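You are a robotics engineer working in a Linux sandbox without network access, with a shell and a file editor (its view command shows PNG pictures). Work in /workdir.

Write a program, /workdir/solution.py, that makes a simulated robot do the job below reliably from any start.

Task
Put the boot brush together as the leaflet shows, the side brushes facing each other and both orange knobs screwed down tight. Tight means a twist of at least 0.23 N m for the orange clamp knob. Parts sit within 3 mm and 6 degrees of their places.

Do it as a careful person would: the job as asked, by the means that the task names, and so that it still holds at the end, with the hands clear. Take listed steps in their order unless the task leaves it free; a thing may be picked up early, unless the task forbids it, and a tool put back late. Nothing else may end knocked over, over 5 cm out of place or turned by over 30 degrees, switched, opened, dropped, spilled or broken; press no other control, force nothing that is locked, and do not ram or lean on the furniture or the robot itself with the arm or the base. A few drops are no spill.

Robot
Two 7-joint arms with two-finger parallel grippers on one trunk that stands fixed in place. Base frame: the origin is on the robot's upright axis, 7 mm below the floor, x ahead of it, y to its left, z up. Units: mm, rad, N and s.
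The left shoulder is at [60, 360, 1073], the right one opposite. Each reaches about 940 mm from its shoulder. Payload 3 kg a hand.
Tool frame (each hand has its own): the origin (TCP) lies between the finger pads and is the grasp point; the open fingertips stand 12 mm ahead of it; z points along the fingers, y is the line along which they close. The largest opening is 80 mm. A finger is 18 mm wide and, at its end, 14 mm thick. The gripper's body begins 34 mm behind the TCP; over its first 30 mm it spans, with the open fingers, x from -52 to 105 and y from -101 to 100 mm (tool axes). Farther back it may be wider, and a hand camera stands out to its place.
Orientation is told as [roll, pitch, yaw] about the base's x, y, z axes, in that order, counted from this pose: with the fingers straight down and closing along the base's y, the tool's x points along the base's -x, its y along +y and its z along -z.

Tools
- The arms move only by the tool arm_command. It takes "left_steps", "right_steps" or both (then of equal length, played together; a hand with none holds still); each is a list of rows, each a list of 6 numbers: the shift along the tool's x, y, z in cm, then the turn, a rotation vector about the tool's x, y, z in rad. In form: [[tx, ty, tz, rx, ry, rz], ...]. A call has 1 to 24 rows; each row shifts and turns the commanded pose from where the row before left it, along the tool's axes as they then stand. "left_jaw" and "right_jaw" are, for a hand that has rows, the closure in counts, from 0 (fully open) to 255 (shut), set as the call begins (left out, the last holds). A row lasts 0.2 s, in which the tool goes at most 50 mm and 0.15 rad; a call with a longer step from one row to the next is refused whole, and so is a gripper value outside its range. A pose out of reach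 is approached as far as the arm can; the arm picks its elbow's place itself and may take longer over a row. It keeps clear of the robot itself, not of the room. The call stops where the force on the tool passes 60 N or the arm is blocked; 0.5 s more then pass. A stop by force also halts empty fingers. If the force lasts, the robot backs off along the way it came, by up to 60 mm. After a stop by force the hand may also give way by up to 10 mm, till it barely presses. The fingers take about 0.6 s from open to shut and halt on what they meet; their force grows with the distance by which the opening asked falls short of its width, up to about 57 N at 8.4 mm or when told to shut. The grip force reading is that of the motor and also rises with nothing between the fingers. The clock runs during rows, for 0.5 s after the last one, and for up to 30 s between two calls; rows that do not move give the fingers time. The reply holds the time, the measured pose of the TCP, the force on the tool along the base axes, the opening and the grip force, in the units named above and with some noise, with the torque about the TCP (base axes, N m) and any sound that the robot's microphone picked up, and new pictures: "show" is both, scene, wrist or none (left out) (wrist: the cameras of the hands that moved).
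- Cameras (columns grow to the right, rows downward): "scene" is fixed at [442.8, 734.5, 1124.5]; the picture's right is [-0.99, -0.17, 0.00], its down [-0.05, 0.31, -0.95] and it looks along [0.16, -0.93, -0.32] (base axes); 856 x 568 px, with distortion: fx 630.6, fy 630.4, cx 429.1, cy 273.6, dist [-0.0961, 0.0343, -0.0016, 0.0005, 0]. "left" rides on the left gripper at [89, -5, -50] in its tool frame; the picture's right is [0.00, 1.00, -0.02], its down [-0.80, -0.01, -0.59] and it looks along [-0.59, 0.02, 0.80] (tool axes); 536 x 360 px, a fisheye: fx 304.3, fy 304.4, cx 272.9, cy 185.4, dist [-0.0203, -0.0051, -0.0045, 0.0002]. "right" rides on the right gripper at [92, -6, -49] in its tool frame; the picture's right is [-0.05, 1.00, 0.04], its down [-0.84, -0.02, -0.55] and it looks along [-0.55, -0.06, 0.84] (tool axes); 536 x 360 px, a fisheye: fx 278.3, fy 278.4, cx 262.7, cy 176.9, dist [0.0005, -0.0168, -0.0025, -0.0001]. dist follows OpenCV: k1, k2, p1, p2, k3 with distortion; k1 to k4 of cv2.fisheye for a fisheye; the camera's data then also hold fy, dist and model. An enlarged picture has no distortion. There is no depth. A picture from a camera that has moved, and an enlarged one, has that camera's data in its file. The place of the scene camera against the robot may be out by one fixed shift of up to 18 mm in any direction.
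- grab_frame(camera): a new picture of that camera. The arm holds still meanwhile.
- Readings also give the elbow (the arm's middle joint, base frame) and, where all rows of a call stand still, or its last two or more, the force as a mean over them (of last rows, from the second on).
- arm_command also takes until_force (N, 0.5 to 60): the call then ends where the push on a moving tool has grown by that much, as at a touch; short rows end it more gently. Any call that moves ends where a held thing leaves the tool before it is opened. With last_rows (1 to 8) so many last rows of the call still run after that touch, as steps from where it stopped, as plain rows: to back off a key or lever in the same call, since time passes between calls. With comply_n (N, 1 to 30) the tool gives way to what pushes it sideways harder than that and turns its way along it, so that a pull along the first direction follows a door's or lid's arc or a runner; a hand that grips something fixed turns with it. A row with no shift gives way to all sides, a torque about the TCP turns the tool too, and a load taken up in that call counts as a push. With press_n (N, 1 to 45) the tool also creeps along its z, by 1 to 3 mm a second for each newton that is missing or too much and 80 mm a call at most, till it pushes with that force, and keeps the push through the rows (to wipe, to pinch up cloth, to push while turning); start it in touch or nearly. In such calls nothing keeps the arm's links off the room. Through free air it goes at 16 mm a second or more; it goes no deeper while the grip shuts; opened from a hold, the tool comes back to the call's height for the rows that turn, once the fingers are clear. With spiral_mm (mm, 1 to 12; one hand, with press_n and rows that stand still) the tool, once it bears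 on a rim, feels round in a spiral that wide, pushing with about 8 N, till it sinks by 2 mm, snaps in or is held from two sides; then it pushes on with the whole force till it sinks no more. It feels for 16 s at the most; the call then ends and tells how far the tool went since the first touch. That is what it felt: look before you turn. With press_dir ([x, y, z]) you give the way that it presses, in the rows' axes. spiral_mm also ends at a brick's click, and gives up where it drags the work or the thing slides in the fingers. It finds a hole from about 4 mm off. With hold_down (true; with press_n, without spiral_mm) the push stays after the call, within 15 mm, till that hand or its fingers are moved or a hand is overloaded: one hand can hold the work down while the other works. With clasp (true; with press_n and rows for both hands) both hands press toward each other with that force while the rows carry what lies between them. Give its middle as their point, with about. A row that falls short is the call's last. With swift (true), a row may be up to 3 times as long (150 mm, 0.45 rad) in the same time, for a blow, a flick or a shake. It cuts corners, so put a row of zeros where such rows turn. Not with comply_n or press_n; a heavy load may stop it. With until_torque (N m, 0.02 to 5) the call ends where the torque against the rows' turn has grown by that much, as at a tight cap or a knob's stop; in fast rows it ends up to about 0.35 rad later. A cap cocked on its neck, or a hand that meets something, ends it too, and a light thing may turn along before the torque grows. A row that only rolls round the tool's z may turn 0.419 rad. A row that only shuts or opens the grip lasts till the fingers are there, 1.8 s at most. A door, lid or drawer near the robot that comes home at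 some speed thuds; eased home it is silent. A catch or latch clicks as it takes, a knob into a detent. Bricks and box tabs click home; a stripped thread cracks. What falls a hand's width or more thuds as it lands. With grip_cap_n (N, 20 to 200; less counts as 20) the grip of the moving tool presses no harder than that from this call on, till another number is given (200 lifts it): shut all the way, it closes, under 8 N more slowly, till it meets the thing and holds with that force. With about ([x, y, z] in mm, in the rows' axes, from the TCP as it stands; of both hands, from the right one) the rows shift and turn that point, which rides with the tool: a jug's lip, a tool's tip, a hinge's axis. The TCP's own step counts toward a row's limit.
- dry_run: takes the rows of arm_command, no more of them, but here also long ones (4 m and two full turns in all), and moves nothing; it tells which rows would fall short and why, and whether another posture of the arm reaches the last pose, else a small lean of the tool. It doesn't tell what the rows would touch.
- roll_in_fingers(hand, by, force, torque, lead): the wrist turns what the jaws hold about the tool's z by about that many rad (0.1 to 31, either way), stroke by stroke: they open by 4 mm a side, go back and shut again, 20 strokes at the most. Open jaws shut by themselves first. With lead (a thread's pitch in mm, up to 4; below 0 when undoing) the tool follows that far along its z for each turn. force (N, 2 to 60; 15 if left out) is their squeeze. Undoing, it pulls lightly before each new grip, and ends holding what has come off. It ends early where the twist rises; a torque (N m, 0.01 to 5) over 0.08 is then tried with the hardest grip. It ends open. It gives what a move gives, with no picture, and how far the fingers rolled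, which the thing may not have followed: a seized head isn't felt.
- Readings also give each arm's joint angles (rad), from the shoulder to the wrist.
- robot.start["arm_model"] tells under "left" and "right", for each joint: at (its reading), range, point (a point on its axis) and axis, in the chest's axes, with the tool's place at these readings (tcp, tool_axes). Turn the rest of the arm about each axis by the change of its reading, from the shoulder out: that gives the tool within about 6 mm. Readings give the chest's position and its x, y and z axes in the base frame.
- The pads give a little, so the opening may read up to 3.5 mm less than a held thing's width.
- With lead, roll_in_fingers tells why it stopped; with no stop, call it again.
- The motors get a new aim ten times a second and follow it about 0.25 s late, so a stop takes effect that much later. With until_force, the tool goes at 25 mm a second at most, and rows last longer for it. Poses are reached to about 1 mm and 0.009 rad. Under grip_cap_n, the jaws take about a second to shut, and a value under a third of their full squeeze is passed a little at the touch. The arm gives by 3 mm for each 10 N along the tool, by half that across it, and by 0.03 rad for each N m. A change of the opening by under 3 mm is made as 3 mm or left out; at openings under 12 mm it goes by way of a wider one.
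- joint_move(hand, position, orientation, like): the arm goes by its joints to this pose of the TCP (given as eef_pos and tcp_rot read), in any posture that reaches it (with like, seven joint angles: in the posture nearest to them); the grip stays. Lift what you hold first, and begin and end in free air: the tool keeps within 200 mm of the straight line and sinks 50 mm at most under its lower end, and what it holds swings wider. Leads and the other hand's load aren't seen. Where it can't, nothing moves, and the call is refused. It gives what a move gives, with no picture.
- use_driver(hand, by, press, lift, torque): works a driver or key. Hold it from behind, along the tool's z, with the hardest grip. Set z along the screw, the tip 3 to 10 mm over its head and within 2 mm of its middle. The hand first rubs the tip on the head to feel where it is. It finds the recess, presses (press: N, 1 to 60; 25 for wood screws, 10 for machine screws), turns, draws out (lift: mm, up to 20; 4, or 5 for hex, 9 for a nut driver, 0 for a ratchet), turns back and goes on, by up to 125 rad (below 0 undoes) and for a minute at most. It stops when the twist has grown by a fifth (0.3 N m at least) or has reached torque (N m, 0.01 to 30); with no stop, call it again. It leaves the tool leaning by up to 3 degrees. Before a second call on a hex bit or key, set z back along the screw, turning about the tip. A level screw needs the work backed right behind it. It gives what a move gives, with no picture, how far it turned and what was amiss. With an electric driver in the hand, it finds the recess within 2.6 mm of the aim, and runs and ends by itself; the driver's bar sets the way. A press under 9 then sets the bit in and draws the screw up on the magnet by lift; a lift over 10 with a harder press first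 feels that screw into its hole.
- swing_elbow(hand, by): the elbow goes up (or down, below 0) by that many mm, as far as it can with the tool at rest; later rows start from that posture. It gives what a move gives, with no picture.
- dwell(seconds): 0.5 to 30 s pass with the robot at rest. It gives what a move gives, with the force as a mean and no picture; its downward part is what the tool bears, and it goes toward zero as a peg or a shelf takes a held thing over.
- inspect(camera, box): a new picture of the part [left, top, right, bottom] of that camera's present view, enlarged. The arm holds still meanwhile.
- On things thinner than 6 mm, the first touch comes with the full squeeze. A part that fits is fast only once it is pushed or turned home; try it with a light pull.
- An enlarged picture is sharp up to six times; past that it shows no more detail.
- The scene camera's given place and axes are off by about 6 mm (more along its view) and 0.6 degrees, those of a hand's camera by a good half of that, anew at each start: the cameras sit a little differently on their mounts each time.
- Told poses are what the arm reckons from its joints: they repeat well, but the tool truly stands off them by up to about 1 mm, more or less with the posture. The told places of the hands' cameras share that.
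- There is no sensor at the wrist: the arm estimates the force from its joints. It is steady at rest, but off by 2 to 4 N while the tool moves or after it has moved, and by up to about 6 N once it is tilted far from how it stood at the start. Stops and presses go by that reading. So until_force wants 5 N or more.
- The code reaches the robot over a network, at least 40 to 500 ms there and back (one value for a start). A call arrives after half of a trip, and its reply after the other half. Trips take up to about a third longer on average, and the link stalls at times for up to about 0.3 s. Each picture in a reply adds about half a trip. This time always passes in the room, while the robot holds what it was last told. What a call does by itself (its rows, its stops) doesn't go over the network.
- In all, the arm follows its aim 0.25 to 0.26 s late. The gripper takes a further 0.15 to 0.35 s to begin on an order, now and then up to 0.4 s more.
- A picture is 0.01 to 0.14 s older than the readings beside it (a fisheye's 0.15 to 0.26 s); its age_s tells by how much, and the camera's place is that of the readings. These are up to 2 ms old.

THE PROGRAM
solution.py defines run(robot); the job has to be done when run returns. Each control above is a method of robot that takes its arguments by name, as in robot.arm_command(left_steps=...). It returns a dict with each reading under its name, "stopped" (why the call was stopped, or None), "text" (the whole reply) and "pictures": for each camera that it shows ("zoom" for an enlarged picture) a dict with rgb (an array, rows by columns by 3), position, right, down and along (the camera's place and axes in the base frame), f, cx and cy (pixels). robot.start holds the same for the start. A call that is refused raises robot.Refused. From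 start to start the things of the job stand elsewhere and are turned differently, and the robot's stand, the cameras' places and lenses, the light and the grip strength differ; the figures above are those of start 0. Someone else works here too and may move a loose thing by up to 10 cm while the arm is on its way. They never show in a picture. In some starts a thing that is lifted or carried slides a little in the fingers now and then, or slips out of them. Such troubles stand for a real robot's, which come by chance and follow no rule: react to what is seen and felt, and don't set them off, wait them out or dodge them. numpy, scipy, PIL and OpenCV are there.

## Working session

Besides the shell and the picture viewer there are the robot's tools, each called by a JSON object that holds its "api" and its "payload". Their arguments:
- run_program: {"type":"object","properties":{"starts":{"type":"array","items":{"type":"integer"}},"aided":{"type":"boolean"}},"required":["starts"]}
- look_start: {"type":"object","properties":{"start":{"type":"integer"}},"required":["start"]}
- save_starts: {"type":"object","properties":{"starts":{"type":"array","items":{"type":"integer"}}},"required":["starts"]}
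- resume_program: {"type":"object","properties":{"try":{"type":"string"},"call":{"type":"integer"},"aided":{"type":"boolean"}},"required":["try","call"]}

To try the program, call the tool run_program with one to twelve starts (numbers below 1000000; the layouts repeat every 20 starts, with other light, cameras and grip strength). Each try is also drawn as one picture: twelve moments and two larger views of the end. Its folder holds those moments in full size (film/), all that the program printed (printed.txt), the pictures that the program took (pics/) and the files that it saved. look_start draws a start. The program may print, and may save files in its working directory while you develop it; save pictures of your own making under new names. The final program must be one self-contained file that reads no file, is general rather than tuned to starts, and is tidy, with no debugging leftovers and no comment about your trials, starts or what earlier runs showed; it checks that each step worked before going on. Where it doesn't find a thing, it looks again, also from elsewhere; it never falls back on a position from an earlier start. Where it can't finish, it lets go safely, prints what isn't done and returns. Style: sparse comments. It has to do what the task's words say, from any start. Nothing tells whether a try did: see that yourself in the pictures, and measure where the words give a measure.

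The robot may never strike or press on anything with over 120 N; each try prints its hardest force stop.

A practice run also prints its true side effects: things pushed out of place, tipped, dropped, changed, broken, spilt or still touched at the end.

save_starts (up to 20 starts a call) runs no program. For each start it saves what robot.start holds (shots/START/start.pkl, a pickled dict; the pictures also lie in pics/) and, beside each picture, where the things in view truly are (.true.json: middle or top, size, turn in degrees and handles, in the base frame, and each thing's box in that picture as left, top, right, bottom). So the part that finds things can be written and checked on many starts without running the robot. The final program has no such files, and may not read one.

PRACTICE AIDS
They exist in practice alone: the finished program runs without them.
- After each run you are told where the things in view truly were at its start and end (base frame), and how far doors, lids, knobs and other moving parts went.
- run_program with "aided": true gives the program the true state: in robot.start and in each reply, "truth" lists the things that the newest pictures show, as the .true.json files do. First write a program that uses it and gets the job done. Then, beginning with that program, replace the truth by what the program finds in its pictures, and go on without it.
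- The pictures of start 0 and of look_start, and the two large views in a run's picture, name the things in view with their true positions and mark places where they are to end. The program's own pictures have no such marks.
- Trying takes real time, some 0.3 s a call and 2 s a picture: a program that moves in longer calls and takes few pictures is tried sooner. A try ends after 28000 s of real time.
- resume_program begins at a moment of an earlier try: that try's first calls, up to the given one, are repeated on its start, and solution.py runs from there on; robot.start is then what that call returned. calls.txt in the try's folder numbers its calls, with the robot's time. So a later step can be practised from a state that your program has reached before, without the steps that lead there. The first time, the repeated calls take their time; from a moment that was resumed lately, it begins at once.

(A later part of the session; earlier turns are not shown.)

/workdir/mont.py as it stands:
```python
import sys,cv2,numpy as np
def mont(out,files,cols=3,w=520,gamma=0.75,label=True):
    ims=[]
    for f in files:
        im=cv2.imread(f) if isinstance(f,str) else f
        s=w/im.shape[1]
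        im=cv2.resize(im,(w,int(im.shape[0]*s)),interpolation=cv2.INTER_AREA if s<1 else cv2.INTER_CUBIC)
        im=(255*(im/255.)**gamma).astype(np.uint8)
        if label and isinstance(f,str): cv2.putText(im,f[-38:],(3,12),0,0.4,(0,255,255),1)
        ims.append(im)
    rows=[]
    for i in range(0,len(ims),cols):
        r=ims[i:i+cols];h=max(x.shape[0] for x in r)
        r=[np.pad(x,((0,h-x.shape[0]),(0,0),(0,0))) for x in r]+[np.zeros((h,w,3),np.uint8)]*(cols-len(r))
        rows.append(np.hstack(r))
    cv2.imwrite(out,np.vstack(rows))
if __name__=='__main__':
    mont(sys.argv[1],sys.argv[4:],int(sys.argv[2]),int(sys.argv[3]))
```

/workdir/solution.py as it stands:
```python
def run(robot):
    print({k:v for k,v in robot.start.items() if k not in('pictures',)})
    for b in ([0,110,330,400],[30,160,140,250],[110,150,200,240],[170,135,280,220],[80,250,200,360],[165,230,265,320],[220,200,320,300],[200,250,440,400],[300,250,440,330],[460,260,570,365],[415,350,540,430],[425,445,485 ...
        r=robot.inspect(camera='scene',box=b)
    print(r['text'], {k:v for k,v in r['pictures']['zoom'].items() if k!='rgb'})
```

View /workdir/tmp/a.png

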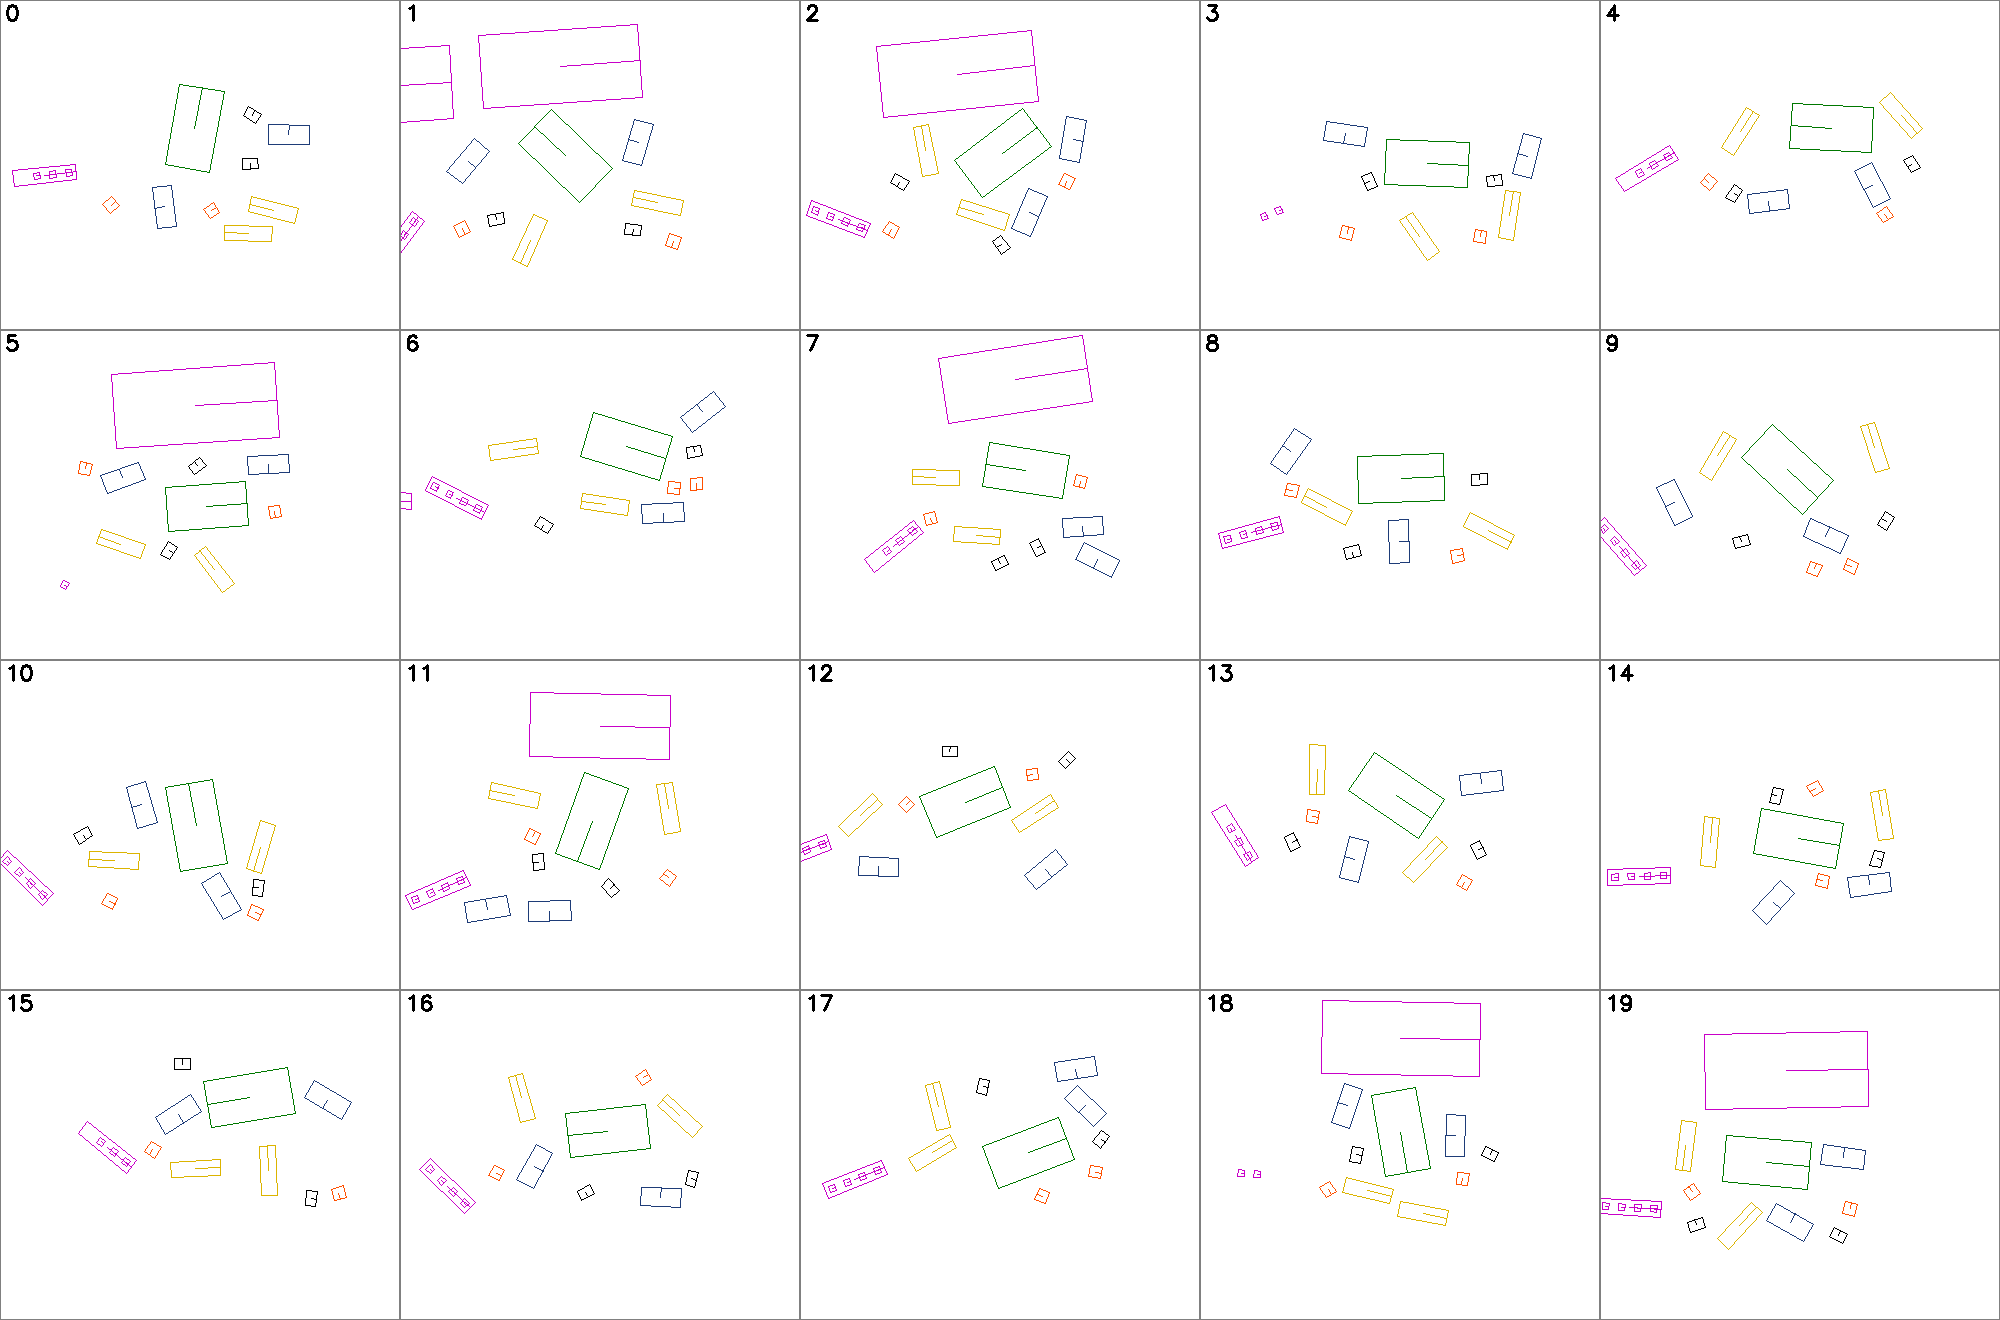

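View /workdir/tmp/b.png

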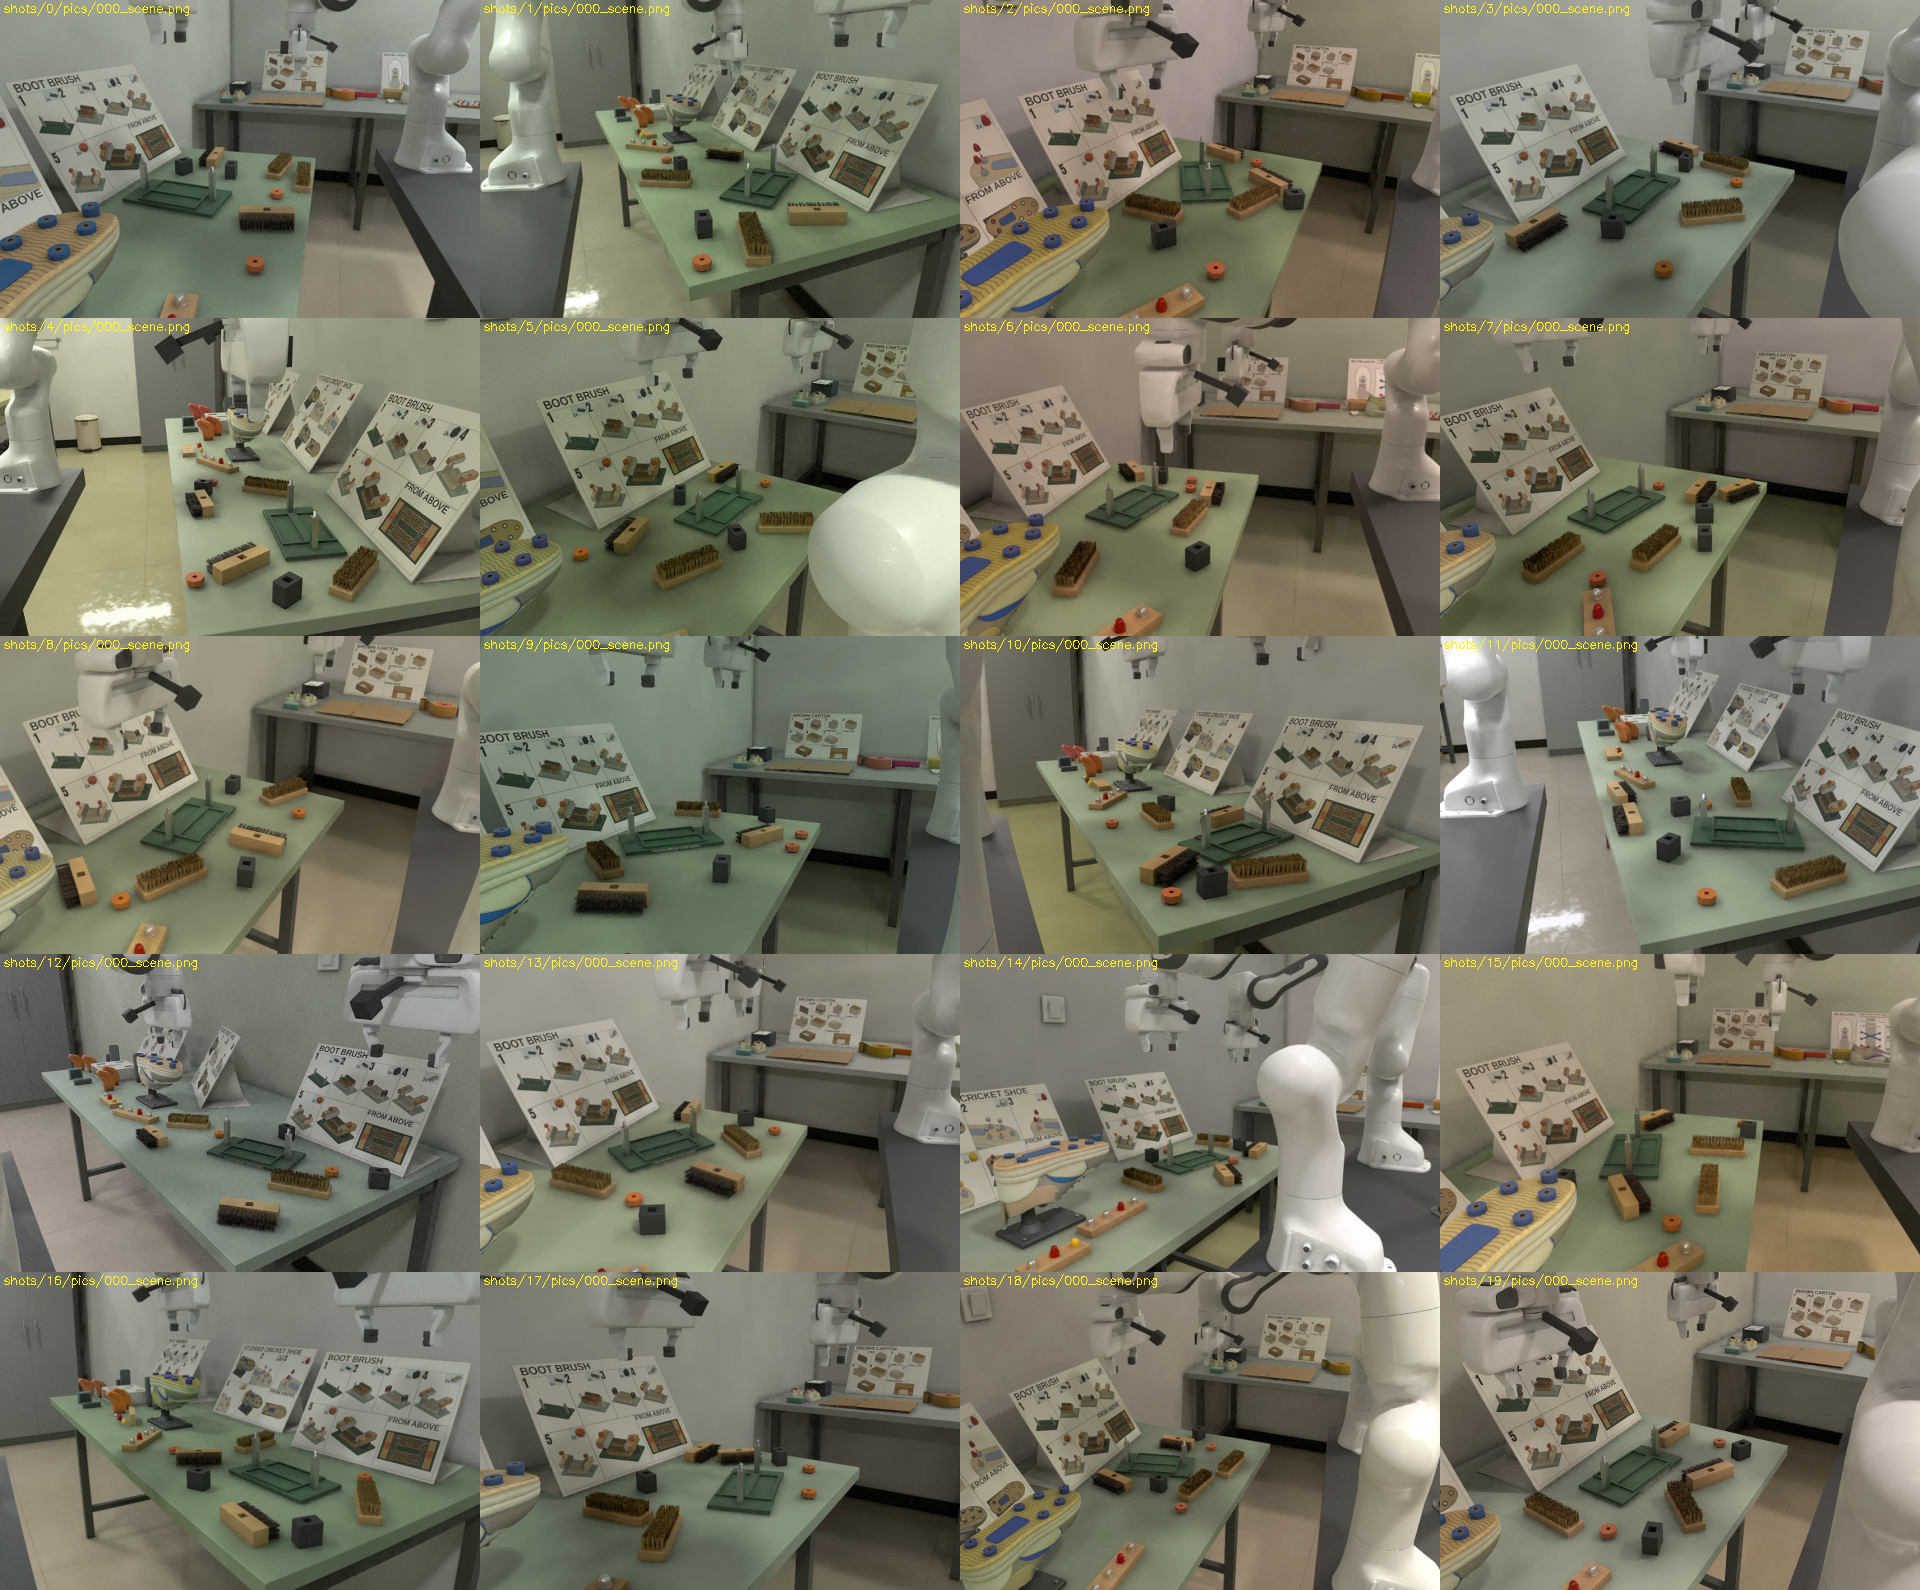

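{"api": "save_starts", "payload": {"starts": [20,21,35,40,41,55,1015,2000]}}

```text
shots/20: start.pkl, pics/000_scene.true.json, pics/000_right.true.json, pics/000_left.true.json
shots/21: start.pkl, pics/000_scene.true.json, pics/000_right.true.json, pics/000_left.true.json
shots/35: start.pkl, pics/000_scene.true.json, pics/000_right.true.json, pics/000_left.true.json
shots/40: start.pkl, pics/000_scene.true.json, pics/000_right.true.json, pics/000_left.true.json
shots/41: start.pkl, pics/000_scene.true.json, pics/000_right.true.json, pics/000_left.true.json
shots/55: start.pkl, pics/000_scene.true.json, pics/000_right.true.json, pics/000_left.true.json
shots/1015: start.pkl, pics/000_scene.true.json, pics/000_right.true.json, pics/000_left.true.json
shots/2000: start.pkl, pics/000_scene.true.json, pics/000_right.true.json, pics/000_left.true.json
```

```bash
cd /workdir; cat > truth.py <<'E'
import json
def truth(s):
    T={}
    for c in('scene','left','right'):
        for t in json.load(open(f'/workdir/shots/{s}/pics/000_{c}.true.json'))['things']:
            T[(t['name'],tuple(t['centre']))]=t
    return list(T.values())
E
python3 -c "
from truth import *
for s in (0,20,40,2000,15,35,55,1015):
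    print(s,[(t['name'][:8],[int(v) for v in t['centre']],t['yaw'],t['size'][0],t['tilt']) for t in truth(s) if 'stud' not in t['name']][:6])
for s in (1,2,5,7,11,18,19,21,41):
    print(s,[(t['name'],t['centre'],t['yaw'],t['size']) for t in truth(s) if 'leaflet' in t['name']])
"
```

```text
0 [('boot bru', [710, 14, 794], -10.0, 228.0, 0), ('flat tre', [418, -134, 766], 88.0, 133.0, 0), ('black ri', [612, -140, 768], -179.0, 29.0, 0), ('dark sid', [492, 99, 762], 97.0, 53.0, 0), ('flat tre', [483, -203, 766], 76.0, 133.0, 0), ('black ri', [747, -145, 768], -32.0, 29.0, 0)]
20 [('boot bru', [710, 14, 794], -10.0, 228.0, 0), ('flat tre', [418, -134, 766], 88.0, 133.0, 0), ('black ri', [611, -141, 768], -179.0, 29.0, 0), ('dark sid', [492, 99, 762], 97.0, 53.0, 0), ('flat tre', [483, -203, 766], 76.0, 133.0, 0), ('black ri', [747, -145, 768], -32.0, 29.0, 0)]
40 [('boot bru', [710, 14, 794], -10.0, 228.0, 0), ('flat tre', [418, -134, 766], 88.0, 133.0, 0), ('black ri', [611, -141, 768], -179.0, 29.0, 0), ('dark sid', [492, 99, 762], 97.0, 53.0, 0), ('flat tre', [483, -203, 766], 76.0, 133.0, 0), ('black ri', [747, -145, 768], -32.0, 29.0, 0)]
2000 [('boot bru', [710, 14, 794], -10.0, 228.0, 0), ('flat tre', [418, -134, 766], 88.0, 133.0, 0), ('black ri', [611, -141, 768], -179.0, 29.0, 0), ('dark sid', [492, 99, 762], 97.0, 53.0, 0), ('flat tre', [483, -203, 766], 76.0, 133.0, 0), ('black ri', [747, -145, 768], -32.0, 29.0, 0)]
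15 [('boot bru', [768, -138, 791], 100.0, 237.0, 0), ('flat tre', [570, 12, 762], -87.0, 138.0, 0), ('black ri', [861, 49, 764], 0.0, 30.0, 0), ('dark sid', [721, 60, 758], -147.0, 55.0, 0), ('flat tre', [565, -190, 762], 2.0, 138.0, 0), ('black ri', [487, -309, 764], -96.0, 30.0, 0)]
35 [('boot bru', [768, -138, 791], 100.0, 237.0, 0), ('flat tre', [570, 12, 762], -87.0, 138.0, 0), ('black ri', [861, 49, 764], 0.0, 30.0, 0), ('dark sid', [721, 60, 758], -147.0, 55.0, 0), ('flat tre', [565, -190, 762], 2.0, 138.0, 0), ('black ri', [487, -309, 764], -96.0, 30.0, 0)]
55 [('boot bru', [768, -138, 791], 100.0, 237.0, 0), ('flat tre', [570, 12, 762], -87.0, 138.0, 0), ('black ri', [861, 49, 764], 0.0, 30.0, 0), ('dark sid', [721, 60, 758], -147.0, 55.0, 0), ('flat tre', [565, -190, 762], 2.0, 138.0, 0), ('black ri', [487, -309, 764], -96.0, 30.0, 0)]
1015 [('boot bru', [768, -138, 791], 100.0, 237.0, 0), ('flat tre', [570, 12, 762], -87.0, 138.0, 0), ('black ri', [861, 49, 764], 0.0, 30.0, 0), ('dark sid', [721, 60, 758], -147.0, 55.0, 0), ('flat tre', [565, -190, 762], 2.0, 138.0, 0), ('black ri', [487, -309, 764], -96.0, 30.0, 0)]
1 [('boot brush leaflet', [882.0, 109.0, 884.0], -86.0, [442.0, 203.0, 279.0]), ('stud leaflet', [826.0, 633.0, 884.0], -87.0, [442.0, 203.0, 279.0])]
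2 [('boot brush leaflet', [861.0, 118.0, 878.0], -84.0, [432.0, 198.0, 273.0])]
5 [('boot brush leaflet', [856.0, 13.0, 891.0], -86.0, [453.0, 208.0, 286.0])]
7 [('boot brush leaflet', [929.0, -43.0, 871.0], -81.0, [404.0, 185.0, 255.0])]
11 [('boot brush leaflet', [883.0, 0.0, 865.0], -91.0, [388.0, 178.0, 245.0])]
18 [('boot brush leaflet', [932.0, -2.0, 870.0], -91.0, [439.0, 202.0, 278.0])]
19 [('boot brush leaflet', [843.0, 37.0, 876.0], -89.0, [452.0, 207.0, 286.0])]
21 [('boot brush leaflet', [882.0, 109.0, 884.0], -86.0, [442.0, 203.0, 279.0])]
41 [('boot brush leaflet', [882.0, 110.0, 884.0], -86.0, [442.0, 203.0, 279.0])]
```

```bash
cd /workdir; cat > lib0.py <<'E'
import numpy as np, cv2, time, pickle
from scipy.spatial.transform import Rotation as Rot
DOWN=np.diag([-1.,1,-1])
def rz(a): return Rot.from_euler('z',a).as_matrix()
def down(yaw,tilt=0): return rz(yaw)@Rot.from_euler('y',tilt).as_matrix()@DOWN
class Arm:
    def __init__(s,robot,h):
        s.robot=robot;s.h=h;s.read(robot.start);s.cp,s.cR=s.p.copy(),s.R.copy()
    def read(s,r):
        s.r=r;h=s.h
        s.p=np.array(r[h+'_eef_pos']);s.R=Rot.from_euler('xyz',r[h+'_tcp_rot']).as_matrix()@DOWN
        s.w=r[h+'_grip_width'];s.f=np.array(r[h+'_ft_force'])
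        return r
    def sync(s): s.cp,s.cR=s.p.copy(),s.R.copy()
    def log(s,tag=''):
        r=s.r;h=s.h
        extra=[l for l in r['text'].split('\n') if not l.startswith(('left_','right_','chest','time_s'))]
        print(tag,'t',r['time_s'],s.p,r[h+'_tcp_rot'],'err',np.round(s.p-s.cp,1),'F',s.f,'T',r[h+'_ft_torque'],'w',s.w,r[h+'_finger_force'],extra)
    def cmd(s,rows,jaw=None,**k):
        k[s.h+'_steps']=[[float(v) for v in r] for r in rows]
        if jaw is not None:k[s.h+'_jaw']=int(round(np.clip(255*(1-jaw/80),0,255)))
        return s.read(s.robot.arm_command(**k))
    def go(s,p,R=None,step=45,jaw=None,rest=0,**k):
        p=np.array(p,float);R=s.cR if R is None else R
        w=Rot.from_matrix(s.cR.T@R).as_rotvec();d=p-s.cp
        n=max(1,int(np.ceil(max(np.linalg.norm(d)/step,np.linalg.norm(w)/0.14))))
        rows=[list((s.cR@Rot.from_rotvec(w*i/n).as_matrix()).T@d/n/10)+list(w/n) for i in range(n)]+[[0]*6]*rest
        for i in range(0,len(rows),24):
            r=s.cmd(rows[i:i+24],jaw,**k)
            if r['stopped']:
                s.sync();return r
        s.cp,s.cR=p,R
        return r
    def grip(s,w,n=5,**k): return s.cmd([[0]*6]*n,w,**k)
    def pic(s): return s.robot.grab_frame(camera=s.h)['pictures'][s.h]
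    def zoom(s,pic,P,rad,cam=None):
        c=project(pic,np.array([P]))[0]; r=rad*pic['f']/np.linalg.norm(np.array(P)-pic['position'])
        H,W=pic['rgb'].shape[:2]
        b=[max(0,c[0]-1.5*r),max(0,c[1]-r),min(W,c[0]+1.5*r),min(H,c[1]+r)]
        return s.robot.inspect(camera=cam or s.h,box=[int(v) for v in b])['pictures']['zoom']
def project(c,P):
    X=(P-c['position'])@np.array([c['right'],c['down'],c['along']]).T
    x,y=X[:,0]/X[:,2],X[:,1]/X[:,2];r2=x*x+y*y
    m=c.get('model');d=c.get('dist')
    if m=='fisheye':
        r=np.sqrt(r2)+1e-12;t=np.arctan(r);k=t*(1+d[0]*t**2+d[1]*t**4+d[2]*t**6+d[3]*t**8)/r;x,y=x*k,y*k
    elif m=='radial':
        k=1+d[0]*r2+d[1]*r2**2+d[4]*r2**3
        x,y=x*k+2*d[2]*x*y+d[3]*(r2+2*x*x),y*k+d[2]*(r2+2*y*y)+2*d[3]*x*y
    return np.c_[c['f']*x+c['cx'],c.get('fy',c['f'])*y+c['cy']]
E
cat > e1.py <<'E'
def run(robot):
    a=Arm(robot,'right');l=Arm(robot,'left')
    l.go([400,420,1100],down(0));l.log()
    T=robot.start['truth']
    b=[t for t in T if 'base' in t['name']][0];c=np.array(b['centre']);z0=b['foot_top_z'][0]
    u=rz(np.radians(b['yaw']))[:,0]
    t0=time.time()
    a.go([600,-150,1080],down(0,0.55));a.log('survey');a.pic()
    for yaw,h in((0,200),(0,140),(1.2,160),(-1.0,160),(2.4,160)):
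        a.go([c[0],c[1],z0+h],down(yaw),rest=1);a.log(f'view {yaw}')
        p=a.pic()
        print(np.round(a.R.T@(p['position']-a.p),2),np.round(a.R.T@p['along'],4),np.round(a.R.T@p['right'],4),a.r['right_joint angles'])
        z=a.zoom(p,[c[0],c[1],z0+10],90)
        for sg in(-1,1):
            z=a.zoom(p,np.array([c[0],c[1],z0+80])+sg*88*u,25)
        print(time.time()-t0)
    print({k:v for k,v in p.items() if k!='rgb'},{k:v for k,v in z.items() if k!='rgb'},z['rgb'].shape)
    for d in ([.3,0,0],[.3,0,0],[-.3,0,0],[0,.3,0],[0,.3,0],[0,-.3,0],[0,0,.3],[0,0,-10],[0,0,-10],[0,0,20]):
        a.go(a.cp+d);a.log(str(d))
E
cat lib0.py e1.py > solution.py
```

```text
(no output)
```

{"api": "run_program", "payload": {"starts": [3], "aided": true}}

```text
start 3: the program ran to its end; ended at 49 s after 38 calls; force stops 0; side effects: none; picture: runs/004_start3/film.png
truly, at the start (base frame, mm): boot brush base middle [612.0, -75.0, 793.0], turned -92.0 degrees; flat tread brush middle [410.0, -55.0, 764.0], turned 35.0 degrees; black riser middle [563.0, 85.0, 766.0], turned 112.0 degrees; dark side brush middle [695.0, 152.0, 761.0], turned 172.0 degrees; flat tread brush middle [469.0, -305.0, 764.0], turned -8.0 degrees; black riser middle [565.0, -262.0, 766.0], turned 6.0 degrees; dark side brush middle [633.0, -353.0, 761.0], turned 75.0 degrees; orange clamp knob middle [419.0, 147.0, 753.0], turned -14.0 degrees; orange clamp knob middle [410.0, -223.0, 753.0], turned -7.0 degrees; silver stud middle [482.0, 336.0, 767.0], turned -67.0 degrees; red heel stud middle [465.0, 377.0, 770.0], turned -67.0 degrees
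truly, at the end (base frame, mm): boot brush base middle [612.0, -75.0, 793.0], turned -92.0 degrees; flat tread brush middle [410.0, -55.0, 764.0], turned 35.0 degrees; black riser middle [563.0, 85.0, 766.0], turned 112.0 degrees; dark side brush middle [695.0, 152.0, 761.0], turned 172.0 degrees; flat tread brush middle [469.0, -305.0, 764.0], turned -8.0 degrees; black riser middle [565.0, -262.0, 766.0], turned 6.0 degrees; dark side brush middle [633.0, -353.0, 761.0], turned 75.0 degrees; orange clamp knob middle [419.0, 147.0, 753.0], turned -14.0 degrees; orange clamp knob middle [410.0, -223.0, 753.0], turned -7.0 degrees; boot brush leaflet middle [857.0, -66.0, 876.0], turned -89.0 degrees; silver stud middle [447.0, 418.0, 767.0], turned -67.0 degrees; silver stud middle [430.0, 460.0, 767.0], turned -67.0 degrees; red heel stud middle [465.0, 377.0, 770.0], turned -67.0 degrees; long stud block middle [456.0, 398.0, 754.0], turned -67.0 degrees; silver stud middle [482.0, 336.0, 767.0], turned -67.0 degrees; short stud block middle [524.0, 623.0, 767.0], turned -96.0 degrees
]), 'down': array([-0.611 , -0.6012,  0.515 ]), 'along': array([-0.3757, -0.3524, -0.8571]), 'f': 289.6, 'cx': 273.2, 'cy': 180.1, 'fy': 289.7, 'dist': array([-0.0082, -0.0072, -0.0035,  0.0009]), 'model': 'fisheye', 'age_s': 0.184} {'position': array([672.8,  -8. , 953.8]), 'right': array([ 0.6968, -0.7172, -0.0105]), 'down': array([-0.6109, -0.6012,  0.5151]), 'along': array([-0.3757, -0.3525, -0.8571]), 'f': 1201.7, 'cx': -190.2, 'cy': -171.0, 'age_s': 0.213} (536, 536, 3)
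[0.3, 0, 0] t 37.8 [611.8 -75.9 904.7] [-0.002, -0.005, -2.316] err [-0.5 -0.9 -0.3] F [ 0.9 -1.8  2.2] T [0.05, 0.1, -0.1] w 80.2 0.1 ["right joints allow a turn about the tool's z of: [0.0, -5.76]"]
[0.3, 0, 0] t 39.1 [612.2 -74.8 904.2] [0.002, 0.004, -2.316] err [-0.4  0.2 -0.8] F [ 0.8 -1.5  0.7] T [0.02, -0.01, -0.07] w 80.2 0.0 ["right joints allow a turn about the tool's z of: [0.0, -5.76]"]
[-0.3, 0, 0] t 40.3 [612.4 -74.9 904.5] [0.002, 0.004, -2.316] err [ 0.1  0.1 -0.5] F [ 0.3 -1.2  1.3] T [-0.03, -0.02, -0.11] w 80.2 0.1 ["right joints allow a turn about the tool's z of: [0.0, -5.76]"]
[0, 0.3, 0] t 41.5 [612.4 -74.9 904.5] [0.002, 0.004, -2.316] err [ 0.1 -0.2 -0.5] F [ 0.2 -1.1  1.2] T [-0.05, -0.04, -0.11] w 80.2 0.0 ["right joints allow a turn about the tool's z of: [0.0, -5.76]"]
[0, 0.3, 0] t 42.7 [611.4 -75.4 904.4] [0.002, 0.004, -2.316] err [-0.9 -1.  -0.6] F [ 1.  -0.9  1.5] T [-0.03, 0.03, -0.11] w 80.2 0.2 ["right joints allow a turn about the tool's z of: [0.0, -5.76]"]
[0, -0.3, 0] t 44.0 [611.5 -75.4 904.4] [0.002, 0.004, -2.316] err [-0.8 -0.7 -0.6] F [ 1.1 -0.9  1.7] T [-0.02, 0.06, -0.12] w 80.2 0.1 ["right joints allow a turn about the tool's z of: [0.0, -5.76]"]
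[0, 0, 0.3] t 45.2 [611.5 -75.4 904.4] [0.002, 0.004, -2.316] err [-0.8 -0.7 -0.9] F [ 1.  -0.9  1.4] T [-0.03, 0.05, -0.11] w 80.2 0.0 ["right joints allow a turn about the tool's z of: [0.0, -5.76]"]
[0, 0, -10] t 46.4 [611.4 -75.3 895.1] [0.002, 0.004, -2.316] err [-0.9 -0.6 -0.2] F [-0.2  0.4  3. ] T [-0.05, -0.12, -0.01] w 80.2 0.1 ["right joints allow a turn about the tool's z of: [0.0, -5.76]"]
[0, 0, -10] t 47.8 [611.4 -75.4 884.9] [0.0, 0.002, -2.316] err [-0.9 -0.7 -0.4] F [-0.6 -0.2  3.7] T [0.01, -0.07, 0.0] w 80.2 0.1 ["right joints allow a turn about the tool's z of: [0.0, -5.76]"]
[0, 0, 20] t 49.0 [611.4 -75.4 904.9] [0.002, 0.002, -2.316] err [-0.9 -0.7 -0.4] F [ 0.6 -1.6  0.6] T [0.06, -0.07, -0.19] w 80.2 0.0 ["right joints allow a turn about the tool's z of: [0.0, -5.76]"]
```

```bash
cd /workdir; head -c 3600 runs/004_start3/printed.txt; ls runs/004_start3/pics/*png | tr '\n' ' '; python3 mont.py tmp/a.png 4 480 $(ls runs/004_start3/pics/*png | tail -n +4 | head -13)
```

```text
 t 2.6 [ 399.1  419.7 1099.9] [-0.004, 0.0, 0.0] err [-0.9 -0.3 -0.1] F [-0.3  0.1  1.3] T [-0.02, 0.17, 0.11] w 80.2 0.1 ["left joints allow a turn about the tool's z of: [4.538, -3.316]"]
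survey t 5.8 [ 600.1 -151.3 1081. ] [-0.003, 0.55, -0.003] err [ 0.1 -1.3  1. ] F [1.5 1.9 1.4] T [-0.31, 0.17, 0.15] w 80.2 0.1 ["right joints allow a turn about the tool's z of: [1.745, -4.712]"]
view 0 t 9.3 [612.2 -75.9 944.8] [0.0, 0.002, 0.004] err [ 0.2 -0.9 -0.2] F [-0.5  0.7  1.9] T [-0.17, -0.12, -0.12] w 80.2 0.0 ["right joints allow a turn about the tool's z of: [1.571, -4.712]"]
[ 91.1   -1.34 -49.12] [-0.5118 -0.0344  0.8584] [-0.055   0.9985  0.0072] [0.307, 0.365, 0.18, 1.923, -0.084, 0.862, 0.527]
7.176302194595337
view 0 t 13.9 [612.  -75.8 884.3] [0.0, 0.002, 0.004] err [ 0.  -0.8 -0.7] F [ 1.3 -1.7  3. ] T [0.15, 0.13, -0.11] w 80.2 0.0 ["right joints allow a turn about the tool's z of: [2.094, -4.712]"]
[ 90.91  -1.44 -49.52] [-0.5119 -0.0344  0.8584] [-0.055   0.9985  0.0073] [0.318, 0.464, 0.166, 1.944, -0.108, 0.744, 0.543]
11.282093048095703
view 1.2 t 19.9 [612.1 -75.7 904.8] [-0.004, 0.002, 1.201] err [ 0.1 -0.7 -0.2] F [ 2.4 -0.8  0.2] T [0.02, 0.25, -0.11] w 80.2 0.1 ["right joints allow a turn about the tool's z of: [3.316, -3.491]"]
[ 90.85  -1.27 -49.21] [-0.5125 -0.0358  0.8579] [-0.056   0.9984  0.0082] [0.127, 0.45, 0.37, 1.939, -0.229, 0.791, -0.576]
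16.33095908164978
view -1.0 t 27.3 [612.5 -75.6 904.8] [0.001, 0.0, -1.0] err [ 0.5 -0.6 -0.2] F [ 2.4 -0.1  2.5] T [-0.13, 0.11, -0.04] w 80.2 0.1 ["right joints allow a turn about the tool's z of: [0.698, -5.76]"]
[ 90.74  -0.98 -49.6 ] [-0.5105 -0.0345  0.8592] [-0.0559  0.9985  0.007 ] [0.469, 0.422, 0.005, 1.941, -0.003, 0.777, 1.478]
21.65446138381958
view 2.4 t 33.5 [611.9 -75.4 904.9] [-0.002, -0.004, -2.316] err [-0.1 -0.4 -0.1] F [ 0.6 -2.   2.1] T [0.04, 0.07, -0.12] w 80.2 0.0 ['right hand out of reach, approached as far as the arm can: row 10 (row 10: joint 7 at its end (1 is at the shoulder); short by 0.0 mm and 0.052 rad)', "right joints allow a turn about the tool's z of: [0.0, -5.76]"]
[ 90.71  -1.11 -49.36] [-0.5103 -0.0354  0.8592] [-0.0547  0.9985  0.0088] [1.593, 1.531, -1.628, 1.831, 1.515, 1.62, 2.075]
26.594035863876343
{'position': array([672.8,  -7.9, 953.9]), 'right': array([ 0.6967, -0.7173, -0.0106]), 'down': array([-0.611 , -0.6012,  0.515 ]), 'along': array([-0.3757, -0.3524, -0.8571]), 'f': 289.6, 'cx': 273.2, 'cy': 180.1, 'fy': 289.7, 'dist': array([-0.0082, -0.0072, -0.0035,  0.0009]), 'model': 'fisheye', 'age_s': 0.184} {'position': array([672.8,  -8. , 953.8]), 'right': array([ 0.6968, -0.7172, -0.0105]), 'down': array([-0.6109, -0.6012,  0.5151]), 'along': array([-0.3757, -0.3525, -0.8571]), 'f': 1201.7, 'cx': -190.2, 'cy': -171.0, 'age_s': 0.213} (536, 536, 3)
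[0.3, 0, 0] t 37.8 [611.8 -75.9 904.7] [-0.002, -0.005, -2.316] err [-0.5 -0.9 -0.3] F [ 0.9 -1.8  2.2] T [0.05, 0.1, -0.1] w 80.2 0.1 ["right joints allow a turn about the tool's z of: [0.0, -5.76]"]
[0.3, 0, 0] t 39.1 [612.2 -74.8 904.2] [0.002, 0.004, -2.316] err [-0.4  0.2 -0.8] F [ 0.8 -1.5  0.7] T [0.02, -0.01, -0.07] w 80.2 0.0 ["right joints allow a turn about the tool's z of: [0.0, -5.76]"]
[-0.3, 0, 0] t 40.3 [612.4 -74.9 904.5] [0.002, 0.004, -2.316] err [ 0.1  0.1 -0.5] F [ 0.3 -1.2  1.3] T [-0.03, -0.02, -0.11] w 80.2 0.1 ["right joints allow a turn about the tool's z of: [0.0, -5.76]"]
[0, 0.3, 0] t 41.5 [612.4 -74.9 904.5] [0.002, 0.004, -2.316] err [ 0.1 -0.2 -0.5] F [ 0.2 -1.1  1.2] T [-0.05, -0.04, -0.11] w 80.2 0.0 ["right joints allow a turn about the toruns/004_start3/pics/000_left.png runs/004_start3/pics/000_right.png runs/004_start3/pics/000_scene.png runs/004_start3/pics/004_right.png runs/004_start3/pics/006_right.png runs/004_start3/pics/007_zoom.png runs/004_start3/pics/008_zoom.png runs/004_start3/pics/010_zoom.png runs/004_start3/pics/012_right.png runs/004_start3/pics/013_zoom.png runs/004_start3/pics/014_zoom.png runs/004_start3/pics/015_zoom.png runs/004_start3/pics/018_right.png runs/004_start3/pics/019_zoom.png runs/004_start3/pics/020_zoom.png runs/004_start3/pics/022_zoom.png runs/004_start3/pics/025_right.png runs/004_start3/pics/026_zoom.png runs/004_start3/pics/027_zoom.png runs/004_start3/pics/028_zoom.png runs/004_start3/pics/031_right.png runs/004_start3/pics/032_zoom.png runs/004_start3/pics/033_zoom.png runs/004_start3/pics/034_zoom.png 
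```

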